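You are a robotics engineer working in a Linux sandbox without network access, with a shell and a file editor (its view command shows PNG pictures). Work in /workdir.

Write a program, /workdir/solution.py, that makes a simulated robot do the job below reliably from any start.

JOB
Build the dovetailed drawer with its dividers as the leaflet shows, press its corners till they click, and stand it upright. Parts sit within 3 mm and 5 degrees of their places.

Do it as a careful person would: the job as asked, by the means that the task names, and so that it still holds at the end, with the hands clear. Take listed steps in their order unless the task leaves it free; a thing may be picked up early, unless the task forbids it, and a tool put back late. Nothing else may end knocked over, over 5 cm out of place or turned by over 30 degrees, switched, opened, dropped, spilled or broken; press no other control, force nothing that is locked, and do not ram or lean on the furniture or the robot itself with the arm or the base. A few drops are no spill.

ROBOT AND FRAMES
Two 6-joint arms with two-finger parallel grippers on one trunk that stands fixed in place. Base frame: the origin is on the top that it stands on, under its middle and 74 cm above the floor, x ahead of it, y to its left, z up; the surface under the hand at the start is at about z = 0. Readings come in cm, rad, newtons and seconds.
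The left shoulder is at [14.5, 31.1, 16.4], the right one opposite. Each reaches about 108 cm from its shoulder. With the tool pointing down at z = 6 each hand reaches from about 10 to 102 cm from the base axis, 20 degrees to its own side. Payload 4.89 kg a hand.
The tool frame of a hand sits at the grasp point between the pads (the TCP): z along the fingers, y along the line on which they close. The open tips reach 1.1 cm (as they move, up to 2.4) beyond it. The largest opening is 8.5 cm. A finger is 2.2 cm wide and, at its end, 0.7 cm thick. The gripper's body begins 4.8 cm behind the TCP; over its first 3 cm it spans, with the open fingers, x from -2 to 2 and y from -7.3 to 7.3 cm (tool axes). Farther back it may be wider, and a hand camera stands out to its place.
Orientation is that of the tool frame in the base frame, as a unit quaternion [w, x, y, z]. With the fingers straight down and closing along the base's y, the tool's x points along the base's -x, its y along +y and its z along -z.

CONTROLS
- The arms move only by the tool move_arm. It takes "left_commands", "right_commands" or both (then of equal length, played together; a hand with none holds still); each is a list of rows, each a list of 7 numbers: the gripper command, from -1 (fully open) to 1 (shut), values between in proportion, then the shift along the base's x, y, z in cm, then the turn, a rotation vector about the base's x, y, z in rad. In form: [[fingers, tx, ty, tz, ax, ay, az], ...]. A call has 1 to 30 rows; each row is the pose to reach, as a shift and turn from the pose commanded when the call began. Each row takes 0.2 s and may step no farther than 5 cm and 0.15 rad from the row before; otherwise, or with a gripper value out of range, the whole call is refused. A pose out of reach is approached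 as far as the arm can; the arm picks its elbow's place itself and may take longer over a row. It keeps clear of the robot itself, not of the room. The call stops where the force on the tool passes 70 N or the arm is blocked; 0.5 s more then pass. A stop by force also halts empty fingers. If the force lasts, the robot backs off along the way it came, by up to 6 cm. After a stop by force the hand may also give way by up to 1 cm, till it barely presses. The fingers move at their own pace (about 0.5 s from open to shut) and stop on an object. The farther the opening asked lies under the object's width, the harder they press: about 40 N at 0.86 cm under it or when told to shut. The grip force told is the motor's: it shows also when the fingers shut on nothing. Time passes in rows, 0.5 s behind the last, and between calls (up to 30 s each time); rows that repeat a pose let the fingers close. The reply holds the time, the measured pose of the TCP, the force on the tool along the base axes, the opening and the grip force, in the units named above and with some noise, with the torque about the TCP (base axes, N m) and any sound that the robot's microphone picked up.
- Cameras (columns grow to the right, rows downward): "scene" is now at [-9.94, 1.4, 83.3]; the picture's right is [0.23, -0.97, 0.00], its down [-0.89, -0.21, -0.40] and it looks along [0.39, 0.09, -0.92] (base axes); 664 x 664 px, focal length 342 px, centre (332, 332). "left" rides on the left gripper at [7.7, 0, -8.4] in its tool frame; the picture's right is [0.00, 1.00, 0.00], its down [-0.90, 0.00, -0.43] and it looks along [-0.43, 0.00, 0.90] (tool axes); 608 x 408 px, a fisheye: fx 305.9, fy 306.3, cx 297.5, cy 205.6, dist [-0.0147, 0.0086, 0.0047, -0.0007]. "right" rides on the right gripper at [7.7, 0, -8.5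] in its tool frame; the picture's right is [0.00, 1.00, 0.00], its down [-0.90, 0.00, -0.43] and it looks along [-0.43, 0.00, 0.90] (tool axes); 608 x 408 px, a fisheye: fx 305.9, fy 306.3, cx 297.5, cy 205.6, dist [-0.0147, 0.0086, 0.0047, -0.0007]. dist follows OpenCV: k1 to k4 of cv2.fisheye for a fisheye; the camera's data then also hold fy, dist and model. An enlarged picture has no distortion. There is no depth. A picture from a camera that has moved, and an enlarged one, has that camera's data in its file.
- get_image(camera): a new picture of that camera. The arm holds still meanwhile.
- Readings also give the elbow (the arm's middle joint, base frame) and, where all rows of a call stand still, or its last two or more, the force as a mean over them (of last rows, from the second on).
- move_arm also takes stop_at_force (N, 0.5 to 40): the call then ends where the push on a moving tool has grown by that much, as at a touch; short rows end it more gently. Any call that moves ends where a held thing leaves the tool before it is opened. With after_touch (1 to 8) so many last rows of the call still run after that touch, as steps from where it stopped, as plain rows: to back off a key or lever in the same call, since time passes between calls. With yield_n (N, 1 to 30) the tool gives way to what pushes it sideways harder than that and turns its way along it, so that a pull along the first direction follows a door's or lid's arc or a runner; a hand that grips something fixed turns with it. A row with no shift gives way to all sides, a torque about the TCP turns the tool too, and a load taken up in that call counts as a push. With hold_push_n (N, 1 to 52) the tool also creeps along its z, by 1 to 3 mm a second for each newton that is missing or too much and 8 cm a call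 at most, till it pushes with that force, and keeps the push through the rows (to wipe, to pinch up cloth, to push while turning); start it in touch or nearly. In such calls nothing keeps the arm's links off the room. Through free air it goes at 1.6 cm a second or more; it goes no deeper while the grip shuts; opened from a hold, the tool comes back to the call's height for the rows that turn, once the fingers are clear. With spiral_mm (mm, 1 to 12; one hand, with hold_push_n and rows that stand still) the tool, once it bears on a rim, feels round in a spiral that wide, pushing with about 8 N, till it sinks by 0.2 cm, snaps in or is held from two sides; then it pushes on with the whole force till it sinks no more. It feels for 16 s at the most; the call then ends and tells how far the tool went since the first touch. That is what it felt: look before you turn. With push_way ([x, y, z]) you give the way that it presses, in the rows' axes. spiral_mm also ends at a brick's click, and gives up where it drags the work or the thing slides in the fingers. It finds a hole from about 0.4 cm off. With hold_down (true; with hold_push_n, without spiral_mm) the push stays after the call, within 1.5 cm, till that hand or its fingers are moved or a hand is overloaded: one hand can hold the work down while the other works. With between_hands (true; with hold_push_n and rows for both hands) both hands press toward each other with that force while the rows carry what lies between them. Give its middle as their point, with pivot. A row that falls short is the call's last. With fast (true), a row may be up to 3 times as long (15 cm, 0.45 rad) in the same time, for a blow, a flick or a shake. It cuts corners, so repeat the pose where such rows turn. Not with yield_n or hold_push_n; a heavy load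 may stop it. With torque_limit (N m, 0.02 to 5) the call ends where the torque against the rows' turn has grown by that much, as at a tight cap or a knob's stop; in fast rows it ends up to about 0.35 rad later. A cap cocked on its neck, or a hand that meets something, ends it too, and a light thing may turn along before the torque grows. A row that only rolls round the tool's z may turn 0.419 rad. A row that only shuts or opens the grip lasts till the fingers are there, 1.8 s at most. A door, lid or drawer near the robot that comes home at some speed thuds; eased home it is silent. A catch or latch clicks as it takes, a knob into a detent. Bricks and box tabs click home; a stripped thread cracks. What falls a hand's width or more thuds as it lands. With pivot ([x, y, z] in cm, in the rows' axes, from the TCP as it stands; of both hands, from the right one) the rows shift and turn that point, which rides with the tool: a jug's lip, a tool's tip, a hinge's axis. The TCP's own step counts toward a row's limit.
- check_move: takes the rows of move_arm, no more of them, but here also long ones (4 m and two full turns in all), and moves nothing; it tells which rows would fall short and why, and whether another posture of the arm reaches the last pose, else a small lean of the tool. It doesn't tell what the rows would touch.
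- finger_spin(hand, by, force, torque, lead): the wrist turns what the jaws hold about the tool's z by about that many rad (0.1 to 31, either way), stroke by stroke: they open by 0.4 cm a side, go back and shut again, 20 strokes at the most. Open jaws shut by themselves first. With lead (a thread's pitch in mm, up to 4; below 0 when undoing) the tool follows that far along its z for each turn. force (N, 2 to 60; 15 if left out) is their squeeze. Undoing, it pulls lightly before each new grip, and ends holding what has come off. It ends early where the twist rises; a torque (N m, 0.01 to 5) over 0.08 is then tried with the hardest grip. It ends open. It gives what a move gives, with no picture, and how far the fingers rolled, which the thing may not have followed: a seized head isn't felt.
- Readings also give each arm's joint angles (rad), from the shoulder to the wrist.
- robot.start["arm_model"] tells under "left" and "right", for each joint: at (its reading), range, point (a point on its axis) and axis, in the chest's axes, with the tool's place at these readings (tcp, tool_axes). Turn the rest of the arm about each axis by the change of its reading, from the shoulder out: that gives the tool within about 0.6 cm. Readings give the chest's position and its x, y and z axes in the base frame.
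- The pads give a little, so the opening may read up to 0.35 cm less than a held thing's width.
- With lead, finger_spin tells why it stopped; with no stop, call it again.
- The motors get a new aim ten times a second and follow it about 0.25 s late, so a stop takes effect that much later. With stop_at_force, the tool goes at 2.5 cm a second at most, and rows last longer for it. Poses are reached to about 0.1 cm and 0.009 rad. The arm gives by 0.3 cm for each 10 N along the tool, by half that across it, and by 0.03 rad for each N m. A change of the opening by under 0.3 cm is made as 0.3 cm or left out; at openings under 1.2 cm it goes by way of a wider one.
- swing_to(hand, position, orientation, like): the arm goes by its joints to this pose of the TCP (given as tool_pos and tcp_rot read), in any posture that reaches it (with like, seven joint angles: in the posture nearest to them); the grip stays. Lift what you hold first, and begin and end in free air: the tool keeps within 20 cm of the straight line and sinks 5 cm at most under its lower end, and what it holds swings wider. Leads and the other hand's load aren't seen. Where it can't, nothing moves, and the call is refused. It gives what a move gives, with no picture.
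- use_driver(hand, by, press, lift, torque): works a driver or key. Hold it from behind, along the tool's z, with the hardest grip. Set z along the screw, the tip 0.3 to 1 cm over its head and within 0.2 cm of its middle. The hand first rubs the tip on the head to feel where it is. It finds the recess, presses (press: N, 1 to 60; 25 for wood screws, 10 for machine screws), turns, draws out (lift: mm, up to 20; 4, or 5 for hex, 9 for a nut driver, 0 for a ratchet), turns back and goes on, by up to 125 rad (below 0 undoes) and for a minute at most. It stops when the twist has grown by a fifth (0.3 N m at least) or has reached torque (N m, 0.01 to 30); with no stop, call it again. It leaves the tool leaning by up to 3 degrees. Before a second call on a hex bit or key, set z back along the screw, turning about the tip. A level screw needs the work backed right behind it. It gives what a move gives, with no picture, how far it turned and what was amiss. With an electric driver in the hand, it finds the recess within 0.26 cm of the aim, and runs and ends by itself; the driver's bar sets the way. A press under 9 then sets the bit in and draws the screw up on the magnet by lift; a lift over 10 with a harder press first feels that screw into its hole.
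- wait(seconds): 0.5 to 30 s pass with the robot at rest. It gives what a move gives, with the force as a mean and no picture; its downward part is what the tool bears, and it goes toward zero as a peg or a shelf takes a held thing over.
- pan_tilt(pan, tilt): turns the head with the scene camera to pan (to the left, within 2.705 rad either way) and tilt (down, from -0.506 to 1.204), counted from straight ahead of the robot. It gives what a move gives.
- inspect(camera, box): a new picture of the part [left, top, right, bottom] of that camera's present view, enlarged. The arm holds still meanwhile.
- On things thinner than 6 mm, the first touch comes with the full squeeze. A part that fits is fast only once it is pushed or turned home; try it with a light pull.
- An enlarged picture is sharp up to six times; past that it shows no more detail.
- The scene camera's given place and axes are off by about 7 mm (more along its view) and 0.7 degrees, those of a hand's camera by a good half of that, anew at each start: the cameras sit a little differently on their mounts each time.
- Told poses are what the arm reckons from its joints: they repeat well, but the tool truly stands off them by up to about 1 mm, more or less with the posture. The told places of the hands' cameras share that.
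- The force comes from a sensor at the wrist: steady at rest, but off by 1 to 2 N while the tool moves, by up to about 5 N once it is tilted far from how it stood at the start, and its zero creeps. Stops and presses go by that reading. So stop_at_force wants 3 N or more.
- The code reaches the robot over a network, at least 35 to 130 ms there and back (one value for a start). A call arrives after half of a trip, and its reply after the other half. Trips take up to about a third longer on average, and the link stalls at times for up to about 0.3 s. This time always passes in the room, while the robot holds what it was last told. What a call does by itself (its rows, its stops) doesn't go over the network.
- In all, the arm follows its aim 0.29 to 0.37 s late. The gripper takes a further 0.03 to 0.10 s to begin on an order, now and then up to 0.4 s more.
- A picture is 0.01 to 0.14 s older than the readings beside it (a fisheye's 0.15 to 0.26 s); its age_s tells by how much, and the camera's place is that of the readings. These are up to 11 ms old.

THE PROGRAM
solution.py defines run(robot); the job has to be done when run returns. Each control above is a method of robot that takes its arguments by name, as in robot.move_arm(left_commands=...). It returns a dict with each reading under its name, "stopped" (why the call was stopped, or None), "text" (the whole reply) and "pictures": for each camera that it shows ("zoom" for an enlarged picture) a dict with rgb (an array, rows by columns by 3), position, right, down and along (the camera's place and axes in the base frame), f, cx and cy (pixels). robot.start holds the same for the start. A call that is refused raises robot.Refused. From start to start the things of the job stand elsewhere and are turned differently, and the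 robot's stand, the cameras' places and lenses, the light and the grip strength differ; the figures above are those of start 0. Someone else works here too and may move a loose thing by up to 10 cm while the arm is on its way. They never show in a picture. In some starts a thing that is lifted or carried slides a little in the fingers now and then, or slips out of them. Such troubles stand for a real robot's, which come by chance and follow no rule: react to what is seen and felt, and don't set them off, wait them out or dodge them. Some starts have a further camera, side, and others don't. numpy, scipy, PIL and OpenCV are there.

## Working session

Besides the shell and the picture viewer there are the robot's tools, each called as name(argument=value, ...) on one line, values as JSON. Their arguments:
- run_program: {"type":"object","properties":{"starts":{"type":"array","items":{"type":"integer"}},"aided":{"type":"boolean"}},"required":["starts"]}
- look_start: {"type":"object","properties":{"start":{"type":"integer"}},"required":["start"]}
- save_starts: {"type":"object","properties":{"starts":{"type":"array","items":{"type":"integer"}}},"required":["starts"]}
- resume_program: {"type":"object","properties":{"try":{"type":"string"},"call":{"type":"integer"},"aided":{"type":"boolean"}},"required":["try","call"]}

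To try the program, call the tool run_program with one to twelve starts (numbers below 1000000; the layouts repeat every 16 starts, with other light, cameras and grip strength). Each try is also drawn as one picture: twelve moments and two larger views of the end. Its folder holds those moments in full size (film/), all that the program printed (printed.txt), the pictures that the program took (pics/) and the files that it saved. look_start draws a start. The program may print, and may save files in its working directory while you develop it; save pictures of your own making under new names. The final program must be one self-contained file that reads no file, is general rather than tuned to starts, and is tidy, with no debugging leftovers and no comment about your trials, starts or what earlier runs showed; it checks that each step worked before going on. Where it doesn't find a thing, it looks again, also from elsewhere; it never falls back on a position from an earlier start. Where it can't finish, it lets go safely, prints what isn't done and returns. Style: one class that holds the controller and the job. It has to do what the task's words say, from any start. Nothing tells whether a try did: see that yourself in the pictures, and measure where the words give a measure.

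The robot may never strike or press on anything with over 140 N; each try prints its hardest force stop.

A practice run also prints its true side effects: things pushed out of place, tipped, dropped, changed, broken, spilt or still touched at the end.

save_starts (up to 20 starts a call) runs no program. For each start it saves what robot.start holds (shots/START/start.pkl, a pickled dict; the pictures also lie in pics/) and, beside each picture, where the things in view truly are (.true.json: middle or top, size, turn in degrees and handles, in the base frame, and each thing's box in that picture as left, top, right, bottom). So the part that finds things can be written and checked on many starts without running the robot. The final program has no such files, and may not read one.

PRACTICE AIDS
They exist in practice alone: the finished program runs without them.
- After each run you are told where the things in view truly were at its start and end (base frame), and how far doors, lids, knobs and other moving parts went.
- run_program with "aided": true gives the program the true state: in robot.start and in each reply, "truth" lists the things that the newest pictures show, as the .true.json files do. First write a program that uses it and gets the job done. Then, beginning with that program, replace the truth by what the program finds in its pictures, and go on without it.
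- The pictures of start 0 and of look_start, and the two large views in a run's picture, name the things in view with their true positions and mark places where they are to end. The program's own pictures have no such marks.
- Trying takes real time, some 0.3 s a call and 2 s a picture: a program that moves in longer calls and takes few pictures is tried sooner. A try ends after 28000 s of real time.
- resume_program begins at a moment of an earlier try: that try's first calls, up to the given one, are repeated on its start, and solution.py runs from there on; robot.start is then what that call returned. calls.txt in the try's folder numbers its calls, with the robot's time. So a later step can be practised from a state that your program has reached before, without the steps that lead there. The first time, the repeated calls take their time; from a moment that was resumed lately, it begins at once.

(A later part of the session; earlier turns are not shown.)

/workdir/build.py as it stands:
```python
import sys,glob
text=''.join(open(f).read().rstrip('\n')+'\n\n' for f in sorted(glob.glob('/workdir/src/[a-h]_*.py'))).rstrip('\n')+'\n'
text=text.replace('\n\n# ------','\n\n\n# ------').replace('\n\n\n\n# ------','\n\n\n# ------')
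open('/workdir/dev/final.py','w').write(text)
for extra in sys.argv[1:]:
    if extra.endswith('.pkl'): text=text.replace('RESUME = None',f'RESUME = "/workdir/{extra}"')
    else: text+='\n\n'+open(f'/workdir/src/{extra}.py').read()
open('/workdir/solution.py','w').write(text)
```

```bash
cd /workdir; cat solution.py | sed -n 1730,1991p; cat src/x_debug.py; cat dev/dry.py; cat dev/t31.py
```

```text
        """How well the drawer can be laid on its underside from this pose, held by its back, and by which hand."""
        floor = as_balls(apply(standing, FOOTPRINT))
        spare = min([2.0, self.inside_mat(apply(standing, (0, -WIDTH / 2, 0)))[0] - 5, gap(floor, POLE).min() - 4]
                    + [clearance(floor, body).min() - 1 for body in others])
        tools = [standing @ spin(X, angle) @ TIPPING_GRASP @ shift(z=-back)
                 for angle, back in ((0, 8), (0, 0), (45, 0), (90, 0), (90, 6))]
        rooms = {hand: min(self.room(hand, tool, bodies, 3.5) for tool in tools) if spare > -1 else spare
                 for hand in HANDS for bodies in [others + self.fixtures(hand)]}
        reach = {hand: np.linalg.norm(self.arms[hand].base - tools[2][:3, 3]) for hand in HANDS}
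        hand = max(HANDS, key=lambda hand: min(rooms[hand], 2) - reach[hand] / 100)
        return min(spare, rooms[hand]), hand

    def choose_site(self):
        """Picks the left side's pose on the mat, and the order of the walls, for the most room to build the drawer
        and tip it over; after each setback it asks for less."""
        side, walls = self.drawer, [self.parts[name] for name in WALLS]
        middle = min(block(range(10, 60), range(-40, 41), [0]), key=lambda place: -self.inside_mat(place)[0])
        level, rest, sites = Record(shape=side.shape, pose=shift(z=0.2)), self.things(side, *walls), [(-0.2, side.pose)]
        for yaw, dx, dy in itertools.product(range(-70, 71, 10), range(-8, 9, 2), range(-10, 11, 2)):
            site = slid(level, middle + (dx, dy, 0.7), yaw)
            shoulder = min(np.linalg.norm((apply(site, side.shape.box) - arm.base)[:, :2], axis=1).min()
                           for arm in self.arms.values())
            aside = np.linalg.norm(apply(site, (0, -WIDTH / 2, 0)) - middle)
            sites.append((0.003 * abs(yaw) + 0.03 * aside + 0.2 * max(26 - shoulder, 0), site))
        slanted = {wall.name: [hold for hold in holds(wall)
                               if hold.offset in (0, 3) and hold.tool[:3, 2] @ hold.up > -0.8] for wall in walls}

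        def gaps(site, first, second):
            laid, raised = (Record(shape=part.shape, pose=site) for part in (side, first))
            yield 2.0 if self.inside_mat(apply(site, side.shape.box)).min() > 0.5 else 0.0
            if len(self.setbacks) < 1:
                yield self.tipping(site, rest)[0]
            if len(self.setbacks) < 2:
                yield self.plan(second, site, rest + [laid, raised], slanted[second.name])[0]
                yield self.plan(first, site, rest + [laid, second], slanted[first.name])[0]

        choice = roomiest((cost + extra, gaps(site, *order), (site, order))
                          for cost, site in sites for extra, order in ((0, walls), (0.2, walls[::-1])))[1]
        if not choice:
            raise Trouble("there is no room on the mat to build the drawer")
        self.site, self.walls = choice[0], [wall.name for wall in choice[1]]

    def off_site(self):
        return abs(corners(self.drawer) - apply(self.site, self.drawer.shape.box)).max() > 2

    def lay_down(self):
        """Brings the drawer, as far as it is built, to its site."""
        drawer = self.drawer
        if drawer.lost:
            self.find(drawer)
        if self.site is None:
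            self.choose_site()
        if self.off_site():
            hand = self.fetch(drawer, self.site)
            self.travel(hand, shift(z=3.5) @ self.site @ inverse(drawer.grip))
            self.move(hand, shift(z=-0.3) @ self.site @ inverse(drawer.grip), 0.3, guard=5)
            self.release(hand, 8.5)
            drawer.pose, drawer.fallen = self.site, False
            self.spot(hand, drawer)
            if self.off_site():
                raise Trouble(f"the {drawer.name} is not where it was laid")

    def fit_in(self, name):
        """Brings a part over its seat while the other hand watches, and pushes it home."""
        part, drawer, clicks = self.parts.get(name), self.drawer, self.clicks
        if part is None:
            return
        if drawer.lost:
            self.find(drawer)
        if part.lost and name == "bottom":
            # Dropped right over its grooves, it slides home by itself.
            self.find(part)
            if np.linalg.norm(centre(part) - apply(drawer.pose @ part.seats[0], part.shape.middle)) < 0.5:
                part.seat = part.seats[0]
                self.join(part)
                return
        if name in (*WALLS, "bottom") and len(self.setbacks) % 2:
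            self.lay_down()
        hand = self.fetch(part, drawer.pose)
        seated = drawer.pose @ part.seat
        ready, tool = shift(z=part.ready) @ seated, seated @ inverse(part.grip)
        self.travel(hand, shift(z=part.ready + 5) @ tool)
        if name == "front" or name == "back" and part.fallen:
            self.examine(hand, part)
        watched = self.vantage(OTHER[hand], apply(ready, part.keys), part.sights @ ready[:3, :3].T, (19, 23, 28, 34),
                               [part, drawer], [tool, shift(z=part.ready / 2) @ tool, tool @ shift(z=-6)])
        self.look(hand, part, watched, False)
        if np.linalg.norm(difference(tool, seated @ inverse(part.grip), -15 * Z)[:3]) > 2:
            raise Trouble(f"the {name} has slid in the fingers")
        try:
            self.align(hand, part, watched)
            self.sink(hand, part)
            self.press(hand, 8, clicks + (name in WALLS))
        except Trouble:
            # A part that has clicked is home, whatever else has happened.
            if self.clicks <= clicks:
                raise
        if self.clicks <= clicks:
            self.move(hand, self.tool(hand), 0.3)
            if not self.seated(hand, part, watched):
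                raise Trouble(f"the {name} does not sit in its place")
        self.join(part)
        self.release(hand, part.width + part.slack + 0.5 * (part.width > 1))

    def join(self, part):
        """Counts a part that sits in its seat as one with the drawer."""
        drawer = self.drawer
        self.members.append((self.parts.pop(part.name).shape, part.seat))
        drawer.name, drawer.shape, drawer.sure = "drawer", union(self.members), 0.5
        drawer.handle = part.shape if part.name == "right side" else drawer.handle

    def fit_walls(self):
        for name in self.walls:
            self.fit_in(name)

    def press_corners(self):
        """Presses the right side down in its middle and at each end, and through the walls the corners below,
        till all has clicked and stays so."""
        drawer = self.drawer
        if drawer.lost:
            self.find(drawer)
        for count, x in enumerate((0, 8.2, -8.2) * 3):
            if count > 2 and self.clicks >= CLICKS:
                return
            options = []
            for hand, yaw in itertools.product(HANDS, range(0, 360, 45)):
                tool = pinch((x, HEIGHT / 2, WIDTH), yaw, 0, 0)
                goal, bodies = drawer.pose @ tool, self.fixtures(hand) + self.things(drawer)
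                cost = np.linalg.norm(difference(self.aim[hand], goal) * [1, 1, 1, 9, 9, 9]) / 100 + yaw % 90 / 100
                gaps = self.gaps(hand, goal, 7 * Z, 8.5, bodies, [drawer])
                options.append((cost + self.whim(hand, goal), gaps, (hand, tool)))
            choice = roomiest(options)[1]
            if not choice:
                raise Trouble("there is no room to press the corners")
            hand, tool = choice
            self.park(OTHER[hand])
            self.fingers(hand, 8.5)
            self.travel(hand, shift(z=7) @ drawer.pose @ tool)
            self.spot(hand, drawer)
            self.touch(hand, drawer.pose @ tool)
            self.press(hand, 25, CLICKS, 0.4)
            self.move(hand, shift(z=5) @ drawer.pose @ tool, 0.5)

    def stand_upright(self):
        """Takes the drawer by its back and tips it over its lower edge, after carrying it clear if need be."""
        drawer = self.drawer
        if drawer.lost:
            self.find(drawer)
        if drawer.pose[2, 1] > 0.9:
            return
        if len(self.setbacks) % 2:
            self.lay_down()
        others = self.things(drawer)
        offset = max(block(range(-12, 13, 3), range(-12, 13, 3), [0]), key=lambda offset: min(
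            self.tipping(pose(offset) @ drawer.pose, others)[0], 0.5) - 0.02 * np.linalg.norm(offset))
        spare, hand = self.tipping(pose(offset) @ drawer.pose, others)
        if spare < (-0.5 if self.setbacks else 0.1):
            raise Trouble("there is no room to tip the drawer over")
        self.park(OTHER[hand])
        self.fingers(hand, 3.5)
        self.travel(hand, drawer.pose @ TIPPING_GRASP @ shift(z=-8))
        self.spot(hand, drawer)
        self.move(hand, drawer.pose @ TIPPING_GRASP @ shift(z=-4))
        if self.move(hand, drawer.pose @ TIPPING_GRASP, 0.4, guard=6):
            raise Trouble("the fingers did not get round the back")
        self.fingers(hand, 0)
        if abs(self.opening(hand) - BACK.thick) > 0.35:
            self.fingers(hand, 3.5)
            raise Trouble("the fingers did not get hold of the back")
        drawer.grip, drawer.width, drawer.origin = inverse(self.tool(hand)) @ drawer.pose, BACK.thick, drawer.pose
        self.held[hand] = drawer
        standing, lift, angle = pose(offset) @ drawer.pose, 0.1, 0
        if offset.any():
            self.move(hand, shift(z=1.2) @ self.aim[hand], 0.3)
            self.move(hand, pose(offset) @ self.aim[hand], 0.5, guard=15)
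            self.move(hand, standing @ inverse(drawer.grip), 0.2, guard=8)
        while angle < 90:
            goal = shift(z=lift) @ standing @ spin(X, angle + 15) @ inverse(drawer.grip)
            if not self.move(hand, goal, 0.8, guard=12):
                angle += 15
            elif lift < 0.8:
                lift += 0.15
            else:
                raise Trouble("the drawer does not tip over")
        self.move(hand, shift(z=-lift - 0.1) @ self.aim[hand], 0.1, guard=6)
        self.release(hand, 3.5)
        drawer.pose = standing @ spin(X, 90)
        self.check_drawer()

    def check_drawer(self):
        """Sees from above that the drawer, with all that is in it so far, stands as it should."""
        if not self.locate(self.drawer, self.overview(centre(self.drawer))):
            raise Trouble("the drawer does not stand as it should")

    def recover(self):
        """Backs the hands away from the work; a held part stays in the hand."""
        for hand, part in self.held.items():
            if part is self.drawer and len(self.members) > 1:
                self.move(hand, shift(z=-7) @ self.aim[hand], 0.3, guard=6)
                part.lost = part.fallen = True
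                self.release(hand, 3.5)
            elif part:
                top = edge_points(self.drawer)[:, 2].max() if part is not self.drawer else 0
                lift = np.clip(top + 3 - edge_points(part)[:, 2].min(), 0, part.ready + 3)
                self.move(hand, shift(z=lift) @ self.aim[hand], 0.5, guard=20)
            elif self.aim[hand][2, 3] < 25:
                self.back_off(hand)

    def let_go(self):
        """Sets down what is still held near where it came from, and takes the hands away."""
        for hand, part in self.held.items():
            if part:
                self.park(OTHER[hand])
                as_before = shift(z=6) @ part.origin @ inverse(part.grip)
                as_now = pose((apply(part.origin, part.shape.middle) - centre(part)) * [1, 1, 0]) @ self.aim[hand]
                self.play(hand, self.route(hand, as_before) or self.route(hand, as_now) or [])
                self.move(hand, shift(z=-0.3 - corners(part)[:, 2].min()) @ self.aim[hand], 0.3, guard=5)
                self.release(hand, part.width + part.slack)
                part.lost = part.fallen = True
        for hand in sorted(HANDS, key=lambda hand: -self.aim[hand][2, 3]):
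            self.park(hand)

    def attempt(self, step, *arguments):
        """Runs a step; tells what went wrong, if anything did."""
        try:
            step(*arguments)
        except Exception as trouble:
            print(f"{self.now['clock']:.0f} s: {trouble}")
            return str(trouble)
        return None

    def persist(self, step, *arguments):
        """Tries a step again and again, the more differently the more often a trouble comes; True once it works."""
        self.setbacks, self.mood = [], np.zeros_like(self.mood)
        while len(self.setbacks) < TRIES:
            trouble = self.attempt(step, *arguments)
            if trouble is None:
                return True
            self.mood = self.dice.normal(0, 0.05 + 0.15 * self.setbacks.count(trouble), self.mood.shape)
            self.setbacks.append(trouble)
            self.attempt(self.recover)
            if self.setbacks.count(trouble) == 5:
                self.attempt(self.let_go)
        return False

    def build(self):
        steps = [("find the parts", self.survey)]
        steps += [(f"calibrate the {hand} camera", self.calibrate, hand) for hand in HANDS[::-1]]
        steps += [("lay the left side on the mat", self.lay_down), ("fit the back and the front", self.fit_walls)]
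        steps += [(f"fit the {name}", self.fit_in, name) for name in ("bottom", "right side")]
        steps += [("press the corners", self.press_corners), ("stand the drawer upright", self.stand_upright)]
        steps += [(f"fit the {name}", self.fit_in, name) for name in self.parts if "divider" in name]
        steps += [("check the drawer", self.check_drawer)]
        while steps and self.persist(*steps[0][1:]):
            steps.pop(0)
        undone = [step[0] for step in steps] + ["make the corners click"] * (self.clicks < CLICKS)
        undone += ["take the hands away"] * (not self.persist(self.let_go))
        print("Not done: " + "; ".join(undone) if undone else "The drawer is built and stands upright.")


def run(robot):
    DrawerBuilder(robot).build()
import resource as _res, time as _time, pickle as _pickle, traceback as _tb, sys as _sys
np.set_printoptions(precision=2, suppress=True, linewidth=200)
_log = open('log.txt', 'w')
_S = Record(calls=0, pics=0, last=None, truth=[], depth=0, b=None)
def LOG(*a):
    print(f"[{_S.calls} t{_S.b.now['clock']:.0f} c{_time.process_time():.0f}]", *a, file=_log, flush=True)
class _Counter:
    def __init__(self, robot): self._r = robot
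    def __getattr__(self, k):
        v = getattr(self._r, k)
        if k in ('start', 'Refused') or not callable(v): return v
        def call(**kw):
            _S.calls += 1
            r = v(**kw)
            if r.get('heard') or r.get('stopped'): LOG('   reply', r.get('heard'), '|', str(r.get('stopped'))[11:95])
            for line in str(r.get('text')).split('\n'):
                if 'leant' in line or 'struck' in line: LOG('   LEANT', line); print('LEANT', line)
            if r.get('truth'): _S.truth = r['truth']
            return r
        return call
def _overlay(view, bodies, scenery=()):
    im = np.clip(view.image * float(np.clip(110 / view.image.mean(), 1, 2.5)), 0, 255).astype(np.uint8)
    cols = [(0, 255, 255), (255, 0, 255), (255, 255, 0), (0, 255, 0), (80, 120, 255), (255, 80, 80)]
    for i, b in enumerate(bodies):
        e = visible_edges(view, b, list(bodies) + list(scenery))
        for p, n, r in zip(e.pixels, e.normals, e.reach):
            t = np.array([-n[1], n[0]]) * r * 0.45
            cv2.line(im, tuple(((p - t) * 16).astype(int).tolist()), tuple(((p + t) * 16).astype(int).tolist()), cols[i % 6], 1, cv2.LINE_AA, 4)
    return im
def _save(tag, views, bodies, scenery=()):
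    for k, v in enumerate(views):
        cv2.imwrite(f"d{_S.calls:04d}_{tag.replace(' ', '_')}_{k}.jpg", _overlay(v, bodies, scenery)[..., ::-1], [cv2.IMWRITE_JPEG_QUALITY, 88])
def _where(b):
    return f"{centre(b)} x{heading(b.pose[:3, 0]):.1f} y{heading(b.pose[:3, 1]):.1f} up{b.pose[2, :3]}"
_fit = fit
def fit(views, bodies, scenery=(), *a, **k):
    _S.last = views, bodies, scenery
    return _fit(views, bodies, scenery, *a, **k)
def _wrap(name, after=None, before=None):
    old = getattr(DrawerBuilder, name)
    def new(self, *a, **k):
        r = None
        if before: before(self, *a, **k)
        try:
            r = old(self, *a, **k)
            return r
        finally:
            if after:
                try: after(self, r, *a, **k)
                except Exception: LOG('dbg', _tb.format_exc()[-300:])
    new.__name__ = name
    setattr(DrawerBuilder, name, new)
def _a_spot(self, r, hand, part, *a, **k):
    LOG(f"spot {hand} {part.name} {_where(part)} share {part.share:.2f} seen {part.seen}")
    _save('spot_' + part.name, *_S.last)
def _a_look(self, r, hand, part, watched, close):
    LOG(f"look {part.name} close {close} share {part.share:.2f}/{self.drawer.share:.2f} misfit {self.misfit(part).ravel()}")
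    _save('look_' + part.name, *_S.last)
def _a_locate(self, r, part, views):
    LOG(f"locate {part.name} views {len(views)} {_where(part)} merit {part.merit:.2f} ok {r}")
    if views and (not r or len(views) == 1): _save('locate_' + part.name, views[-1:], self.group(part))
def _a_cal(self, r, hand):
    LOG(f"calibrate {hand} share {self.drawer.share:.2f} mount {difference(SAME, self.cameras[hand].pose) * [1, 1, 1, 57, 57, 57]} side {_where(self.drawer)}")
def _a_fetch(self, r, part, base):
    if r:
        t = self.tool(r); p = base @ part.seat @ inverse(part.grip)
        LOG(f"fetched {part.name} by {r} width {self.opening(r):.2f} along {t[:3, 2]} place {p[:3, 3]} along {p[:3, 2]}")
def _a_vantage(self, r, hand, *a, **k):
    LOG(f"vantage {hand} {r} {self.tool(hand)[:3, 3]} along {self.tool(hand)[:3, 2]}")
def _a_site(self, r):
    LOG('site', None if self.site is None else _where(Record(pose=self.site, shape=self.drawer.shape)), 'same' if self.site is self.drawer.pose else '')
def _a_sink(self, r, hand, part):
    LOG('sunk', self.misfit(part).ravel(), 'force', self.force(hand))
def _a_press(self, r, hand, *a, **k):
    LOG('pressed', a, 'force', self.force(hand), 'clicks', self.clicks, 'z', f"{self.tool(hand)[2, 3]:.2f}", self.misfit(self.held[hand]).ravel() if self.held[hand] else '')
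def _b_persist(self, step, *a):
    LOG('STEP', step.__name__, *a, 'rss', _res.getrusage(0).ru_maxrss // 1024)
    with open(f'state_{_S.calls:04d}.pkl', 'wb') as f:
        _pickle.dump(({k: v for k, v in vars(self).items() if k != 'robot'}, _S.done), f)
def _a_persist(self, r, step, *a):
    _S.done += 1
_wrap('spot', _a_spot); _wrap('look', _a_look); _wrap('locate', _a_locate); _wrap('calibrate', _a_cal)
_wrap('fetch', _a_fetch); _wrap('vantage', _a_vantage); _wrap('choose_site', _a_site); _wrap('sink', _a_sink); _wrap('press', _a_press)
_wrap('persist', _a_persist, _b_persist)
_attempt = DrawerBuilder.attempt
def _loud(self, step, *a):
    def traced(*a):
        try: step(*a)
        except Trouble: raise
        except Exception: LOG('CRASH', _tb.format_exc()); print('CRASH', _tb.format_exc()[-600:]); raise
    return _attempt(self, traced, *a)
DrawerBuilder.attempt = _loud
_tinit = Trouble.__init__
def _trouble(self, *a):
    LOG('TROUBLE', *a, '<', ' < '.join(f.name for f in _tb.extract_stack()[::-1][1:9] if f.name != 'new'))
    _tinit(self, *a)
Trouble.__init__ = _trouble
def _a_pick_out(self, r, part, views):
    t = _S.truth['things'] if isinstance(_S.truth, dict) else _S.truth
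    true = [(x['name'], x['centre'], x['yaw'], x['tilt']) for x in t or [] if part.name.split()[-1] in x['name'] and part.name.split()[-2:][0] in x['name']]
    LOG(f"pick_out {part.name} views {len(views)} {_where(part)} merit {part.merit:.2f} ok {not part.lost} TRUE {true}")
    _save('out_' + part.name, views, [part], self.things(part))
    with open(f'out_{_S.calls:04d}.pkl', 'wb') as f:
        for v in views: v.maps = {}
        _pickle.dump(({k: v for k, v in vars(self).items() if k != 'robot'}, part.name, [Record(**{**vars(v), 'image': np.float16(v.image), 'mask': np.uint8(v.mask)}) for v in views], true), f)
def _a_clasp(self, r, hand, part, hold):
    t = self.tool(hand)
    LOG(f"clasp {hand} {part.name} hold w{hold.width:.1f} o{hold.offset} lean {np.degrees(np.arccos(-hold.tool[:3, 2] @ hold.up)):.0f} at {t[:3, 3]} along {t[:3, 2]} opening {self.opening(hand):.2f} force {self.force(hand)}")
def _b_gauge(self, hand, part, *a):
    _S.pose = part.pose
def _a_gauge(self, r, hand, part, views, far, beside=()):
    d = difference(_S.pose, part.pose, part.shape.middle)
    if not beside or far > 2: LOG(f"gauge {part.name} share {part.share:.2f} seen {part.seen} slid {np.linalg.norm(d[:3]):.2f} cm {np.degrees(np.linalg.norm(d[3:])):.1f} deg")
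    if not beside: _save('gauge_' + part.name, views, [part])
_wrap('pick_out', _a_pick_out); _wrap('clasp', _a_clasp); _wrap('gauge', _a_gauge, _b_gauge)
def _a_examine(self, r, hand, part):
    LOG('examined', part.name); _save('examine_' + part.name, _S.last[0], [part])
def _a_drag(self, r, part):
    LOG('dragged', part.name, {h: self.aim[h][:3, 3] for h in HANDS})
_wrap('examine', _a_examine); _wrap('drag', _a_drag)
RESUME = None
def run(robot):
    _S.done = 0
    if RESUME:
        b = DrawerBuilder.__new__(DrawerBuilder)
        state, done = _pickle.load(open(RESUME, 'rb'))
        vars(b).update(state); b.robot = _Counter(robot); b.now = robot.start
        _S.calls = int(RESUME[-8:-4])
        names = dict(b.parts)
        skip, old = [done], DrawerBuilder.persist
        if done > 7: skip[0] -= sum(n not in b.parts for n in make_parts() if 'divider' in n)
        def persist(self, *a):
            if skip[0]:
                skip[0] -= 1
                return True
            return old(self, *a)
        DrawerBuilder.persist = persist
        _S.done = done
    else:
        b = DrawerBuilder(_Counter(robot))
    _S.b = b
    b.build()
    LOG('END')
from fake import *
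import final, sys, re
RUNS={}; final.TRIES=3
for r in sorted(glob.glob('/workdir/runs/04[0-3]_start*')):
    n=int(r.split('start')[-1])
    for f in sorted(glob.glob(r+'/state_*.pkl'))[:5]:
        if pickle.load(open(f,'rb'))[1]==3: RUNS[n%16]=(r.split('/')[-1],int(f[-8:-4]))
def dry(layout,hook=None,verbose=False):
    run,call=RUNS[layout]; b=load(run,call=call); b.site=None; b.log=[]; b.least=(9,); b.now={**b.now}
    play0=b.play
    def play(hand,path,guard=None,push=None):
        for tool in path[::2]:
            j=joints_for(b.arms[hand],tool)
            if j is not None:
                up=arm_balls(b.arms[hand],j,1).upper
                for t in b.things(b.held[hand]):
                    if clearance(up,t).min()<6: b.least=min(b.least,(round(float(gap(as_balls(apply(t.pose,t.shape.points)),up).min()),1),round(float(clearance(up,t).min()),1),t.name))
        play0(hand,path,guard)
        if b.held[hand]: b.now[hand+'_gripper_width']=b.held[hand].width
        return False
    b.play=play
    def nothing(*a,**k): return None
    b.spot=b.look=b.gauge=b.examine=nothing
    b.glances=lambda *a:[]; b.seated=lambda *a:True
    def find(part,views=()): part.lost=False
    b.find=find
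    def check(): 
        pl=centre(b.drawer); 
        b.view=nothing
        if not b.overview(pl): b.log.append('no overview')
    b.check_drawer=check
    def clasp(hand,part,hold):
        b.move(hand,part.pose@hold.tool); b.jaw[hand]=1.0
        part.grip,part.width=inverse(b.tool(hand))@part.pose,hold.width; b.held[hand]=part; b.now[hand+'_gripper_width']=hold.width
        if verbose: print('   clasp',part.name,hand,'lean',round(np.degrees(np.arccos(-hold.tool[:3,2]@hold.up))),'o',hold.offset)
    b.clasp=clasp
    def sink(hand,part): b.move(hand,b.drawer.pose@part.seat@inverse(part.grip))
    b.sink=sink; b.align=nothing
    def press(hand,least,clicks=0,stride=0): b.clicks=max(b.clicks,clicks)
    b.press=press
    def touch(hand,tool):
        b.park(OTHER[hand]); b.fingers(hand,0); b.travel(hand,shift(z=7)@tool); b.move(hand,tool)
    b.touch=touch
    f0=b.fingers
    def fingers(hand,opening):
        f0(hand,opening)
        if opening==0 and sys._getframe(1).f_code.co_name=='stand_upright': b.now[hand+'_gripper_width']=1.0
    b.fingers=fingers
    v0=b.vantage
    def vantage(*a,**k):
        r=v0(*a,**k)
        if not r and sys._getframe(1).f_code.co_name=='fit_in': b.log.append('unwatched')
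        return r
    b.vantage=vantage
    h0=b.hand_over
    def hand_over(*a): b.log.append('handover '+b.held[a[0]].name); return h0(*a)
    b.hand_over=hand_over
    def attempt(step,*a):
        try: step(*a)
        except Trouble as t:
            b.log.append(str(t)); return str(t)
    b.attempt=attempt
    steps=[(b.lay_down,)]+[(b.fit_walls,)]+[(b.fit_in,n) for n in ('bottom','right side')]+[(b.press_corners,),(b.stand_upright,)]+[(b.fit_in,n) for n in b.parts if 'divider' in n]+[(b.let_go,)]
    for k,s in enumerate(steps):
        if hook: hook(b,k,s)
        if not b.persist(*s): return False,b
    return True,b
if __name__=='__main__':
    for l in ([int(a) for a in sys.argv[1:]] or sorted(RUNS)):
        t=time.time(); ok,b=dry(l,verbose=len(sys.argv)==2)
        print(l,RUNS[l][0],ok,'rows',getattr(b,'rows',0),f'{time.time()-t:.0f}s','site',b.site is not None and (apply(b.site,b.members[0][0].middle)[:2].round(0),round(heading(b.site[:3,0]))),b.walls[0],b.least,b.log[:6],flush=True)
from fake import *
b=load('059_start120',call=134)
for h in HANDS:
    t=b.tool(h); print(h,t[:3,3],t[:3,2],t[:3,1],b.opening(h),b.now[h+'_joint angles'], joints_for(b.arms[h],t), b.now[h+'_force'])
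print(b.now['text'])
print('drawer',centre(b.drawer), b.drawer.pose)
hand='left'
path=b.route(hand,b.parking(hand))
print(len(path))
for t in [b.aim[hand]]+path:
    s=b.sections(hand,t)
    print(t[:3,3],t[:3,2],{k:round(float(clearance(v,b.drawer).min()),1) for k,v in s.items()})
```

```bash
cd /workdir/dev; nproc; python3 t31.py 2>&1 | tail -50; (for a in "0 1 2 3" "4 5 6 7" "8 9 10 11" "12 13 14 15"; do python3 dry.py $a > /tmp/dry_${a// /_}.txt 2>&1 & done; wait); cat /tmp/dry_*.txt
```

```text
2
right_force: [-0.7, -0.6, -0.5]
right_mean force: [-0.5, -0.81, -0.31]
right_ft_torque: [0.15, -0.07, -0.13]
right_gripper_width: 8.51
right_grasp_force: 0.0
right_joint angles: [0.045, 0.187, 0.0, 1.913, 1.62, 0.864, -1.29]
right_elbow: [13.78, -40.9, 58.2]
left joints allow a turn about the tool's z of: [4.014, -1.92]
chest position: [-0.01, 0.01, 16.4]
chest axes: [[1.0, 0.0, 0.0], [0.0, 1.0, 0.0], [0.0, 0.0, 1.0]]
head pan, tilt: [-0.162, 1.121]
drawer [30.1  -1.03  9.69] [[ 0.98 -0.18  0.   30.77]
 [ 0.18  0.98 -0.   -3.74]
 [-0.    0.    1.    0.2 ]
 [ 0.    0.    0.    1.  ]]
33
[34.06 -0.23 17.43] [ 0.7   0.13 -0.7 ] {'base': 36.3, 'upper': 28.7, 'forearm': 7.3, 'wrist': 7.0, 'camera': -1.9, 'palm': 2.4, 'fingers': 3.8}
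[35.44  0.65 19.2 ] [ 0.69  0.17 -0.7 ] {'base': 36.3, 'upper': 29.4, 'forearm': 9.4, 'wrist': 8.8, 'camera': -0.3, 'palm': 3.9, 'fingers': 2.2}
[36.72  1.69 21.05] [ 0.68  0.2  -0.7 ] {'base': 36.3, 'upper': 29.0, 'forearm': 11.6, 'wrist': 10.7, 'camera': 1.3, 'palm': 4.9, 'fingers': 1.4}
[37.88  2.88 22.97] [ 0.67  0.24 -0.71] {'base': 36.3, 'upper': 28.6, 'forearm': 13.9, 'wrist': 12.6, 'camera': 3.3, 'palm': 6.9, 'fingers': 1.8}
[38.91  4.22 24.95] [ 0.65  0.28 -0.71] {'base': 36.3, 'upper': 28.2, 'forearm': 16.2, 'wrist': 14.6, 'camera': 5.3, 'palm': 8.7, 'fingers': 3.9}
[39.8   5.69 26.98] [ 0.63  0.31 -0.71] {'base': 36.3, 'upper': 27.9, 'forearm': 18.5, 'wrist': 16.7, 'camera': 7.4, 'palm': 9.9, 'fingers': 5.5}
[40.53  7.3  29.05] [ 0.62  0.35 -0.71] {'base': 36.3, 'upper': 27.5, 'forearm': 20.9, 'wrist': 18.7, 'camera': 9.6, 'palm': 11.9, 'fingers': 7.4}
[42.27  9.89 29.16] [ 0.57  0.38 -0.73] {'base': 36.3, 'upper': 26.6, 'forearm': 21.7, 'wrist': 19.2, 'camera': 10.1, 'palm': 12.2, 'fingers': 8.1}
[43.8  12.55 29.28] [ 0.52  0.4  -0.75] {'base': 36.3, 'upper': 25.8, 'forearm': 22.4, 'wrist': 19.7, 'camera': 10.1, 'palm': 12.6, 'fingers': 8.4}
[45.1  15.27 29.41] [ 0.48  0.42 -0.77] {'base': 36.3, 'upper': 25.0, 'forearm': 23.1, 'wrist': 20.2, 'camera': 11.4, 'palm': 13.3, 'fingers': 8.5}
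[46.18 18.02 29.55] [ 0.43  0.44 -0.79] {'base': 36.3, 'upper': 24.3, 'forearm': 23.9, 'wrist': 20.7, 'camera': 12.0, 'palm': 14.2, 'fingers': 9.1}
[47.05 20.78 29.7 ] [ 0.38  0.45 -0.81] {'base': 36.3, 'upper': 23.7, 'forearm': 24.6, 'wrist': 21.2, 'camera': 12.6, 'palm': 14.5, 'fingers': 10.4}
[47.71 23.54 29.85] [ 0.33  0.45 -0.83] {'base': 36.3, 'upper': 23.1, 'forearm': 25.3, 'wrist': 22.2, 'camera': 13.3, 'palm': 14.8, 'fingers': 10.9}
[48.15 26.28 30.02] [ 0.29  0.45 -0.84] {'base': 36.3, 'upper': 22.7, 'forearm': 26.0, 'wrist': 23.2, 'camera': 14.1, 'palm': 15.1, 'fingers': 13.3}
[48.41 28.99 30.2 ] [ 0.24  0.45 -0.86] {'base': 36.3, 'upper': 22.3, 'forearm': 26.6, 'wrist': 23.7, 'camera': 16.6, 'palm': 15.6, 'fingers': 14.9}
[48.47 31.64 30.39] [ 0.2   0.44 -0.88] {'base': 36.3, 'upper': 21.9, 'forearm': 27.5, 'wrist': 24.2, 'camera': 18.4, 'palm': 18.2, 'fingers': 17.5}
[48.35 34.22 30.59] [ 0.16  0.43 -0.89] {'base': 36.3, 'upper': 21.7, 'forearm': 30.0, 'wrist': 24.6, 'camera': 21.0, 'palm': 19.6, 'fingers': 20.1}
[48.07 36.72 30.81] [ 0.12  0.41 -0.9 ] {'base': 36.3, 'upper': 21.6, 'forearm': 32.4, 'wrist': 25.1, 'camera': 23.5, 'palm': 21.9, 'fingers': 22.6}
[47.63 39.14 31.03] [ 0.08  0.39 -0.92] {'base': 36.3, 'upper': 21.5, 'forearm': 33.0, 'wrist': 25.5, 'camera': 26.0, 'palm': 23.8, 'fingers': 25.1}
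[47.05 41.45 31.27] [ 0.05  0.37 -0.93] {'base': 36.3, 'upper': 21.4, 'forearm': 32.8, 'wrist': 26.0, 'camera': 28.5, 'palm': 25.5, 'fingers': 27.6}
[46.34 43.66 31.51] [ 0.02  0.34 -0.94] {'base': 36.3, 'upper': 21.5, 'forearm': 32.6, 'wrist': 28.3, 'camera': 31.0, 'palm': 28.1, 'fingers': 30.0}
[45.52 45.75 31.77] [-0.    0.31 -0.95] {'base': 36.3, 'upper': 21.8, 'forearm': 32.5, 'wrist': 30.7, 'camera': 33.4, 'palm': 30.7, 'fingers': 31.1}
[44.6  47.72 32.04] [-0.02  0.28 -0.96] {'base': 36.3, 'upper': 22.1, 'forearm': 32.2, 'wrist': 32.3, 'camera': 35.6, 'palm': 33.3, 'fingers': 32.8}
[43.59 49.56 32.32] [-0.04  0.25 -0.97] {'base': 36.3, 'upper': 22.4, 'forearm': 32.0, 'wrist': 32.8, 'camera': 36.9, 'palm': 35.5, 'fingers': 34.1}
[42.51 51.29 32.62] [-0.05  0.21 -0.98] {'base': 36.3, 'upper': 22.7, 'forearm': 31.8, 'wrist': 34.1, 'camera': 38.4, 'palm': 37.8, 'fingers': 36.2}
[41.37 52.88 32.92] [-0.06  0.18 -0.98] {'base': 36.3, 'upper': 22.6, 'forearm': 31.6, 'wrist': 35.9, 'camera': 40.5, 'palm': 39.4, 'fingers': 38.3}
[40.18 54.36 33.24] [-0.06  0.15 -0.99] {'base': 36.3, 'upper': 22.2, 'forearm': 31.3, 'wrist': 37.6, 'camera': 42.4, 'palm': 41.5, 'fingers': 40.2}
[38.97 55.71 33.57] [-0.05  0.11 -0.99] {'base': 36.3, 'upper': 21.8, 'forearm': 31.0, 'wrist': 39.2, 'camera': 44.3, 'palm': 43.2, 'fingers': 42.1}
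[37.73 56.95 33.91] [-0.05  0.08 -1.  ] {'base': 36.3, 'upper': 21.4, 'forearm': 30.8, 'wrist': 40.7, 'camera': 46.0, 'palm': 45.2, 'fingers': 43.8}
[36.48 58.07 34.26] [-0.04  0.05 -1.  ] {'base': 36.3, 'upper': 21.0, 'forearm': 30.4, 'wrist': 42.2, 'camera': 47.7, 'palm': 47.0, 'fingers': 45.5}
[35.24 59.08 34.63] [-0.02  0.02 -1.  ] {'base': 36.3, 'upper': 20.7, 'forearm': 30.1, 'wrist': 43.5, 'camera': 49.2, 'palm': 48.9, 'fingers': 47.0}
[34. 60. 35.] [ 0. -0. -1.] {'base': 36.3, 'upper': 20.5, 'forearm': 29.8, 'wrist': 44.7, 'camera': 50.7, 'palm': 50.7, 'fingers': 48.5}
[34. 60. 35.] [ 0.  0. -1.] {'base': 36.3, 'upper': 20.5, 'forearm': 29.8, 'wrist': 44.7, 'camera': 50.7, 'palm': 50.7, 'fingers': 48.5}
[34. 60. 35.] [ 0.  0. -1.] {'base': 36.3, 'upper': 20.5, 'forearm': 29.8, 'wrist': 44.7, 'camera': 50.7, 'palm': 50.7, 'fingers': 48.5}
0 043_start64 True rows 1666 56s site (array([34., 17.]), 10) back (5.7, 5.6, 'second short divider') []
1 043_start65 True rows 1709 52s site (array([34.,  9.]), -10) back (5.6, 5.6, 'first long divider') []
2 043_start66 True rows 1614 41s site (array([30., 17.]), 10) back (5.6, 4.8, 'drawer') []
3 043_start67 True rows 1661 43s site (array([30.,  9.]), -10) back (5.6, 5.6, 'first long divider') []
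12 043_start76 True rows 1777 50s site (array([33., -1.]), -10) back (5.6, 5.6, 'first long divider') []
13 042_start45 True rows 1630 53s site (array([32.,  9.]), 0) back (5.6, 5.6, 'first long divider') []
14 043_start78 True rows 1743 45s site (array([34., 25.]), 30) back (4.6, 4.4, 'drawer') []
15 042_start47 True rows 1567 38s site (array([30.,  9.]), 0) back (5.8, 5.6, 'second long divider') []
4 043_start68 True rows 1524 49s site (array([32., 16.]), 20) back (9,) []
5 042_start37 True rows 1884 56s site (array([28.,  4.]), -10) back (5.6, 5.6, 'first short divider') []
6 043_start70 True rows 1687 52s site (array([34.,  8.]), 20) back (5.6, 5.6, 'first short divider') []
7 042_start55 True rows 1616 39s site (array([30., 10.]), -10) back (5.6, 5.6, 'first short divider') []
8 043_start72 True rows 1883 63s site (array([29., -3.]), 20) front (5.6, 5.6, 'first long divider') []
9 043_start73 True rows 1645 64s site (array([30., 13.]), 0) back (5.6, 5.6, 'second short divider') []
10 041_start26 True rows 1663 46s site (array([32., 25.]), 30) back (3.4, 3.2, 'drawer') []
11 043_start75 True rows 1607 33s site (array([38., 13.]), -70) back (6.0, 5.6, 'second short divider') []
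```

```bash
cd /workdir; ls runs/059_start123/state_* runs/059_start120/state_*; python3 build.py x_debug runs/059_start123/state_0045.pkl; grep -n "RESUME" solution.py
```

```text
runs/059_start120/state_0000.pkl
runs/059_start120/state_0022.pkl
runs/059_start120/state_0032.pkl
runs/059_start120/state_0044.pkl
runs/059_start120/state_0061.pkl
runs/059_start120/state_0134.pkl
runs/059_start120/state_0488.pkl
runs/059_start123/state_0000.pkl
runs/059_start123/state_0018.pkl
runs/059_start123/state_0030.pkl
runs/059_start123/state_0045.pkl
2114:RESUME = "/workdir/runs/059_start123/state_0045.pkl"
2117:    if RESUME:
2119:        state, done = _pickle.load(open(RESUME, 'rb'))
2121:        _S.calls = int(RESUME[-8:-4])
```

resume_program(try="059_start123", call=45)

```text
start 123: the program ran to its end; ended at 967 s after 344 calls; force stops 0; side effects: none; picture: runs/060_start123/film.png
truly, at the start (base frame, cm): left drawer side middle [39.6, 14.1, 0.7], turned -70.0 degrees; drawer bottom middle [43.7, -19.8, 9.9], turned 90.0 degrees; long divider middle [19.0, -13.3, 2.9], turned 33.0 degrees; short divider middle [23.1, -19.7, 2.9], turned 33.0 degrees; long divider middle [21.0, -16.5, 2.9], turned 33.0 degrees; short divider middle [25.2, -22.8, 2.9], turned 33.0 degrees; drawer front middle [34.0, 30.8, 1.5], turned -87.0 degrees; drawer back middle [25.6, 41.1, 0.5], turned -105.0 degrees; right drawer side middle [27.5, 59.1, 0.5], turned -87.0 degrees; drawer leaflet middle [66.6, 8.5, 13.3], turned -87.0 degrees; bottom holder middle [43.5, -19.8, 1.7], turned 0.0 degrees; carpenter pencil middle [70.0, 52.0, 0.4], turned 75.0 degrees; board holder middle [22.1, -18.1, 1.4], turned -57.0 degrees
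truly, at the end (base frame, cm): left drawer side middle [36.7, 12.9, 3.0], turned -70.0 degrees; drawer bottom middle [28.3, 9.8, 1.4], turned 110.0 degrees; long divider middle [31.0, 10.7, 3.5], turned -70.0 degrees; short divider middle [27.2, 12.7, 3.5], turned 20.0 degrees; long divider middle [25.5, 8.8, 3.5], turned -70.0 degrees; short divider middle [29.3, 6.7, 3.5], turned 20.0 degrees; drawer front middle [24.7, 19.9, 3.0], turned -70.0 degrees; drawer back middle [31.5, 0.5, 3.0], turned -70.0 degrees; right drawer side middle [19.7, 6.9, 3.0], turned -70.0 degrees
147 s: the back is not where it was
The drawer is built and stands upright.
```

```bash
cd /workdir; grep -v "vantage\|gauge" runs/060_start123/log.txt | cut -c1-200 | head -70
```

```text
[45 t139 c1] STEP fit_walls rss 85
[48 t144 c1] spot left back [25.63 41.03  0.5 ] x164.8 y75.8 up[-1.  0. -0.] share 0.91 seen 225
[50 t147 c1] TROUBLE the back is not where it was < spot < pick_up < fetch < fit_in < fit_walls < traced
[50 t147 c1] spot left back [25.63 41.03  0.5 ] x164.8 y75.8 up[-1.  0. -0.] share 0.38 seen 212
[54 t156 c2] locate back views 1 [30.78 39.61  0.52] x164.8 y75.8 up[-1.  0. -0.] merit 0.93 ok True
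[58 t168 c2] spot left back [30.89 39.45  0.5 ] x161.7 y75.6 up[-1.  0. -0.] share 0.81 seen 263
[60 t171 c3] spot left back [30.89 39.46  0.48] x150.0 y75.6 up[-1.  0. -0.] share 0.79 seen 268
[63 t177 c3] clasp left back hold w5.6 o0 lean 30 at [31.25 39.34  2.34] along [-0.49  0.13 -0.86] opening 5.61 force [-0.23 -1.06  0.02]
[64 t180 c3] fetched back by left width 5.61 along [-0.49  0.13 -0.86] place [42.36  6.39 10.07] along [ 0.29 -0.81 -0.5 ]
[69 t198 c6] look back close False share 0.69/0.92 misfit [ 0.04 -0.06  6.27  0.06 -0.03  6.27]
[74 t203 c8] look back close True share 0.81/0.90 misfit [-0.01  0.01  1.4   0.    0.01  1.4 ]
[75 t203 c8]    reply None | row 12 (left hand): the force on the tool changed by as much as was asked; the comma
[75 t208 c8] sunk [ 0.02 -0.04  0.12  0.03 -0.03  0.12] force [-1.   1.6  0.7]
[78 t212 c8]    reply snap | 
[78 t214 c8] pressed (8, 1) force [ 0.23  1.2  14.68] clicks 1 z 10.16 [ 0.07 -0.06 -0.02  0.04 -0.01 -0.02]
[87 t238 c9] spot left front [33.99 30.79  0.72] x165.1 y87.3 up[-1.  0. -0.] share 0.81 seen 132
[89 t241 c9] spot left front [33.98 30.79  0.73] x167.5 y87.3 up[-1.  0. -0.] share 0.85 seen 104
[92 t247 c9] clasp left front hold w5.6 o1.5 lean 45 at [36.12 30.67  2.35] along [-0.71  0.04 -0.71] opening 5.61 force [-0.1  -0.92 -0.6 ]
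[93 t250 c9] fetched front by left width 5.61 along [-0.7   0.04 -0.71] place [35.71 24.75 11.87] along [ 0.24 -0.67 -0.71]
[98 t264 c11] examined front
[102 t276 c14] look front close False share 0.77/0.95 misfit [ 0.35 -0.74  5.72  0.26 -0.54  5.71]
[108 t283 c15] look front close True share 0.88/0.97 misfit [0.03 0.05 1.39 0.04 0.07 1.39]
[112 t292 c15]    reply None | row 12 (left hand): the force on the tool changed by as much as was asked; the comma
[112 t295 c15] sunk [0.03 0.01 0.1  0.03 0.   0.1 ] force [-0.7  1.4  1. ]
[115 t298 c15]    reply snap | 
[115 t300 c15] pressed (8, 2) force [-2.54  1.37 13.5 ] clicks 2 z 12.58 [ 0.12  0.01 -0.04  0.1   0.03 -0.04]
[118 t307 c15] STEP fit_in bottom rss 249
[123 t323 c15] spot right bottom [ 43.69 -19.85   9.85] x90.1 y-179.9 up[0.   0.02 1.  ] share 0.85 seen 121
[125 t326 c16] spot right bottom [ 43.67 -19.85   9.86] x89.9 y179.9 up[0.   0.02 1.  ] share 0.79 seen 182
[128 t334 c16] clasp right bottom hold w0.4 o0 lean 0 at [ 43.86 -19.89  18.08] along [-0.03  0.01 -1.  ] opening 0.40 force [ 0.88 -0.81  0.32]
[129 t337 c16] fetched bottom by right width 0.40 along [-0.03  0.01 -1.  ] place [38.13 13.25 17.91] along [ 0.  0. -1.]
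[134 t350 c19] look bottom close False share 0.80/0.78 misfit [ 0.03 -0.15 22.98  0.09 -0.13 22.94]
[143 t365 c21] look bottom close True share 0.90/0.76 misfit [ 0.03  0.08 17.75 -0.12  0.02 17.76]
[151 t393 c21]    reply None | row 23 (right hand): the force on the tool changed by as much as was asked; the comm
[151 t399 c21] sunk [ 0.04 -0.01 -0.11  0.11  0.02 -0.12] force [0.  0.4 0.5]
[153 t402 c21] pressed (8, 2) force [-1.19 -1.19  8.73] clicks 2 z 17.87 [ 0.05  0.   -0.11  0.12  0.03 -0.12]
[156 t404 c22] look bottom close False share 0.85/0.76 misfit [ 0.27 -0.7   1.3   0.33 -0.73 -0.07]
[159 t411 c22] STEP fit_in right side rss 273
[165 t431 c23] spot left right side [27.63 59.05  0.49] x-87.0 y3.0 up[0. 0. 1.] share 0.98 seen 128
[167 t434 c23] spot left right side [27.65 59.03  0.47] x-87.0 y3.0 up[0. 0. 1.] share 0.96 seen 127
[170 t440 c23] clasp left right side hold w5.6 o0 lean 0 at [27.65 59.04  2.04] along [ 0.  0. -1.] opening 5.61 force [ 0.03 -0.1   0.36]
[171 t444 c23] fetched right side by left width 5.61 along [ 0. -0. -1.] place [39.57 14.04 20.27] along [-0.  0. -1.]
[177 t462 c26] look right side close False share 0.78/0.57 misfit [0.05 0.   5.85 0.11 0.02 5.85]
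[184 t472 c27] look right side close True share 0.91/0.65 misfit [-0.04  0.03  1.38 -0.04  0.03  1.43]
[187 t480 c27]    reply None | row 12 (left hand): the force on the tool changed by as much as was asked; the comma
[187 t483 c27] sunk [-0.04  0.    0.16 -0.    0.01  0.14] force [-0.2  0.7  0.4]
[189 t486 c27] pressed (8, 2) force [-1.8   1.71  9.43] clicks 2 z 20.90 [ 0.   -0.01  0.14  0.04  0.01  0.1 ]
[192 t488 c29] look right side close False share 0.86/0.62 misfit [ 0.01 -0.    0.17  0.01 -0.    0.14]
[195 t496 c29] STEP press_corners rss 273
[200 t508 c29] spot left drawer [39.58 14.1   9.71] x-70.2 y19.8 up[-0. -0.  1.] share 0.85 seen 222
[204 t514 c30]    reply None | row 8 (left hand): the force on the tool changed by as much as was asked; the comman
[206 t518 c30]    reply snap | 
[208 t523 c30] pressed (25, 3, 0.4) force [-1.7  -0.02 27.33] clicks 3 z 21.56 
[212 t530 c30] spot left drawer [39.57 14.12  9.7 ] x-70.1 y19.9 up[-0. -0.  1.] share 0.93 seen 121
[216 t536 c30]    reply None | row 8 (left hand): the force on the tool changed by as much as was asked; the comman
[220 t544 c30] pressed (25, 3, 0.4) force [-4.12  0.83 27.6 ] clicks 3 z 21.56 
[224 t552 c30] spot left drawer [39.62 14.06  9.69] x-70.1 y19.9 up[ 0. -0.  1.] share 0.83 seen 297
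[228 t558 c30]    reply None | row 9 (left hand): the force on the tool changed by as much as was asked; the comman
[232 t567 c30] pressed (25, 3, 0.4) force [-2.99  0.16 27.16] clicks 3 z 21.55 
[233 t571 c30] STEP stand_upright rss 273
[238 t588 c32] spot right drawer [39.63 14.07  9.7 ] x-70.1 y19.9 up[0. 0. 1.] share 0.60 seen 494
[256 t635 c35] locate drawer views 1 [28.03  9.91  3.01] x-70.1 y156.4 up[ 0.  1. -0.] merit 0.73 ok True
[256 t635 c35] STEP fit_in first long divider rss 273
[260 t649 c36] spot right first long divider [ 18.9  -13.35   2.9 ] x33.2 y123.2 up[-0.  0.  1.] share 0.68 seen 204
[262 t652 c36] spot right first long divider [ 18.9  -13.39   2.9 ] x33.3 y123.3 up[ 0. -0.  1.] share 0.72 seen 218
[264 t657 c36] clasp right first long divider hold w0.6 o0 lean 0 at [ 18.96 -13.36   5.52] along [-0. -0. -1.] opening 0.59 force [ 0.54 -0.56  0.74]
[265 t660 c36] fetched first long divider by right width 0.59 along [-0. -0. -1.] place [30.84 10.64  6.12] along [-0.  0. -1.]
[269 t671 c40] look first long divider close False share 0.63/0.63 misfit [-0.19  0.06  9.6  -0.18  0.06  9.56]
[275 t679 c42] look first long divider close True share 0.74/0.77 misfit [ 0.04 -0.13  4.58  0.14 -0.09  4.6 ]
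[278 t687 c42]    reply None | row 25 (right hand): the force on the tool changed by as much as was asked; the comm
```

View /workdir/runs/060_start123/film.png

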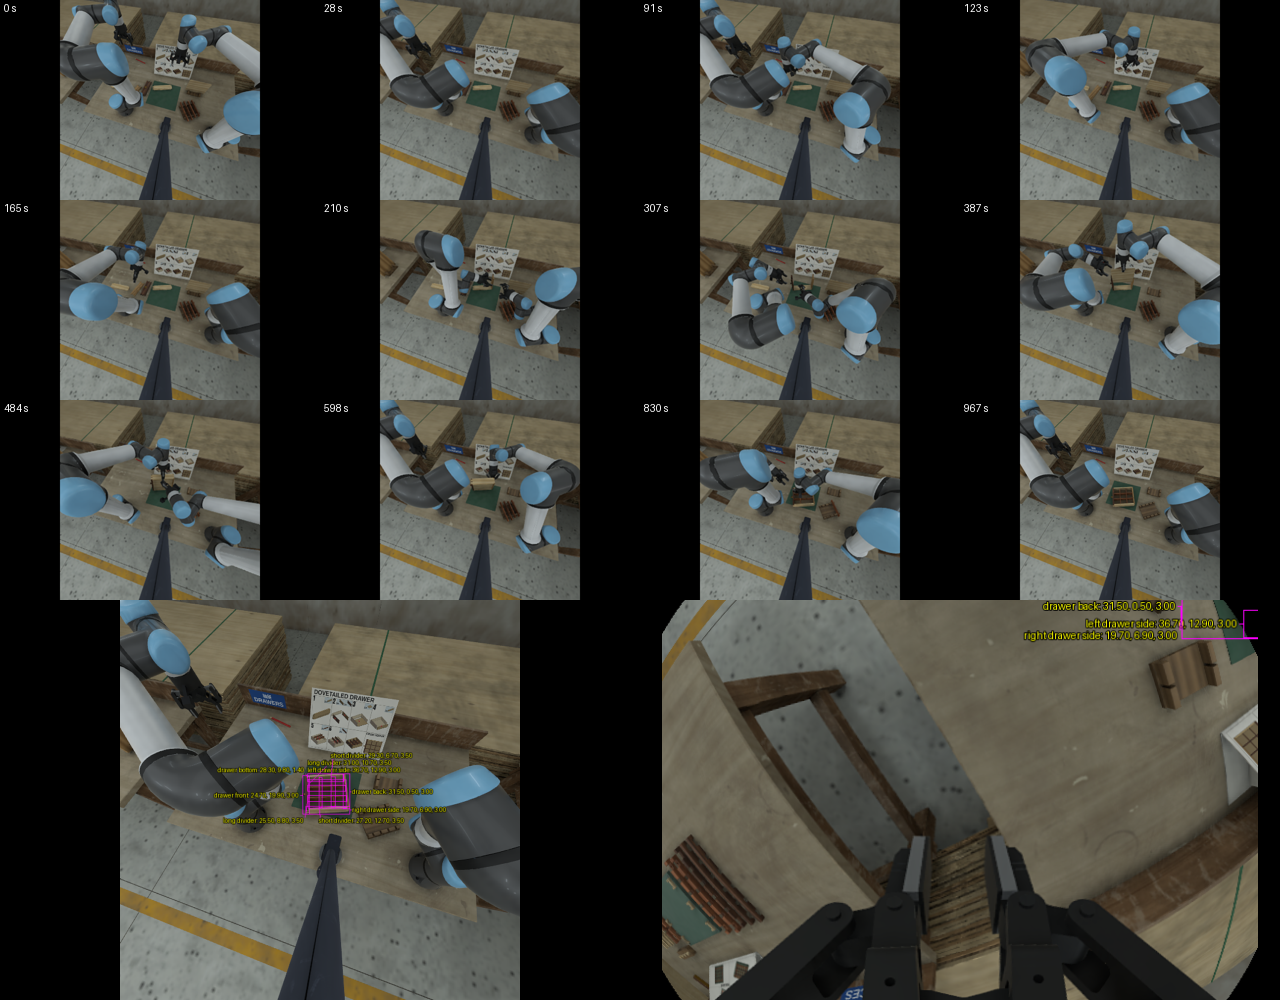

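```bash
cd /workdir; python3 build.py x_debug; grep -n "^RESUME" solution.py
```

```text
2114:RESUME = None
```

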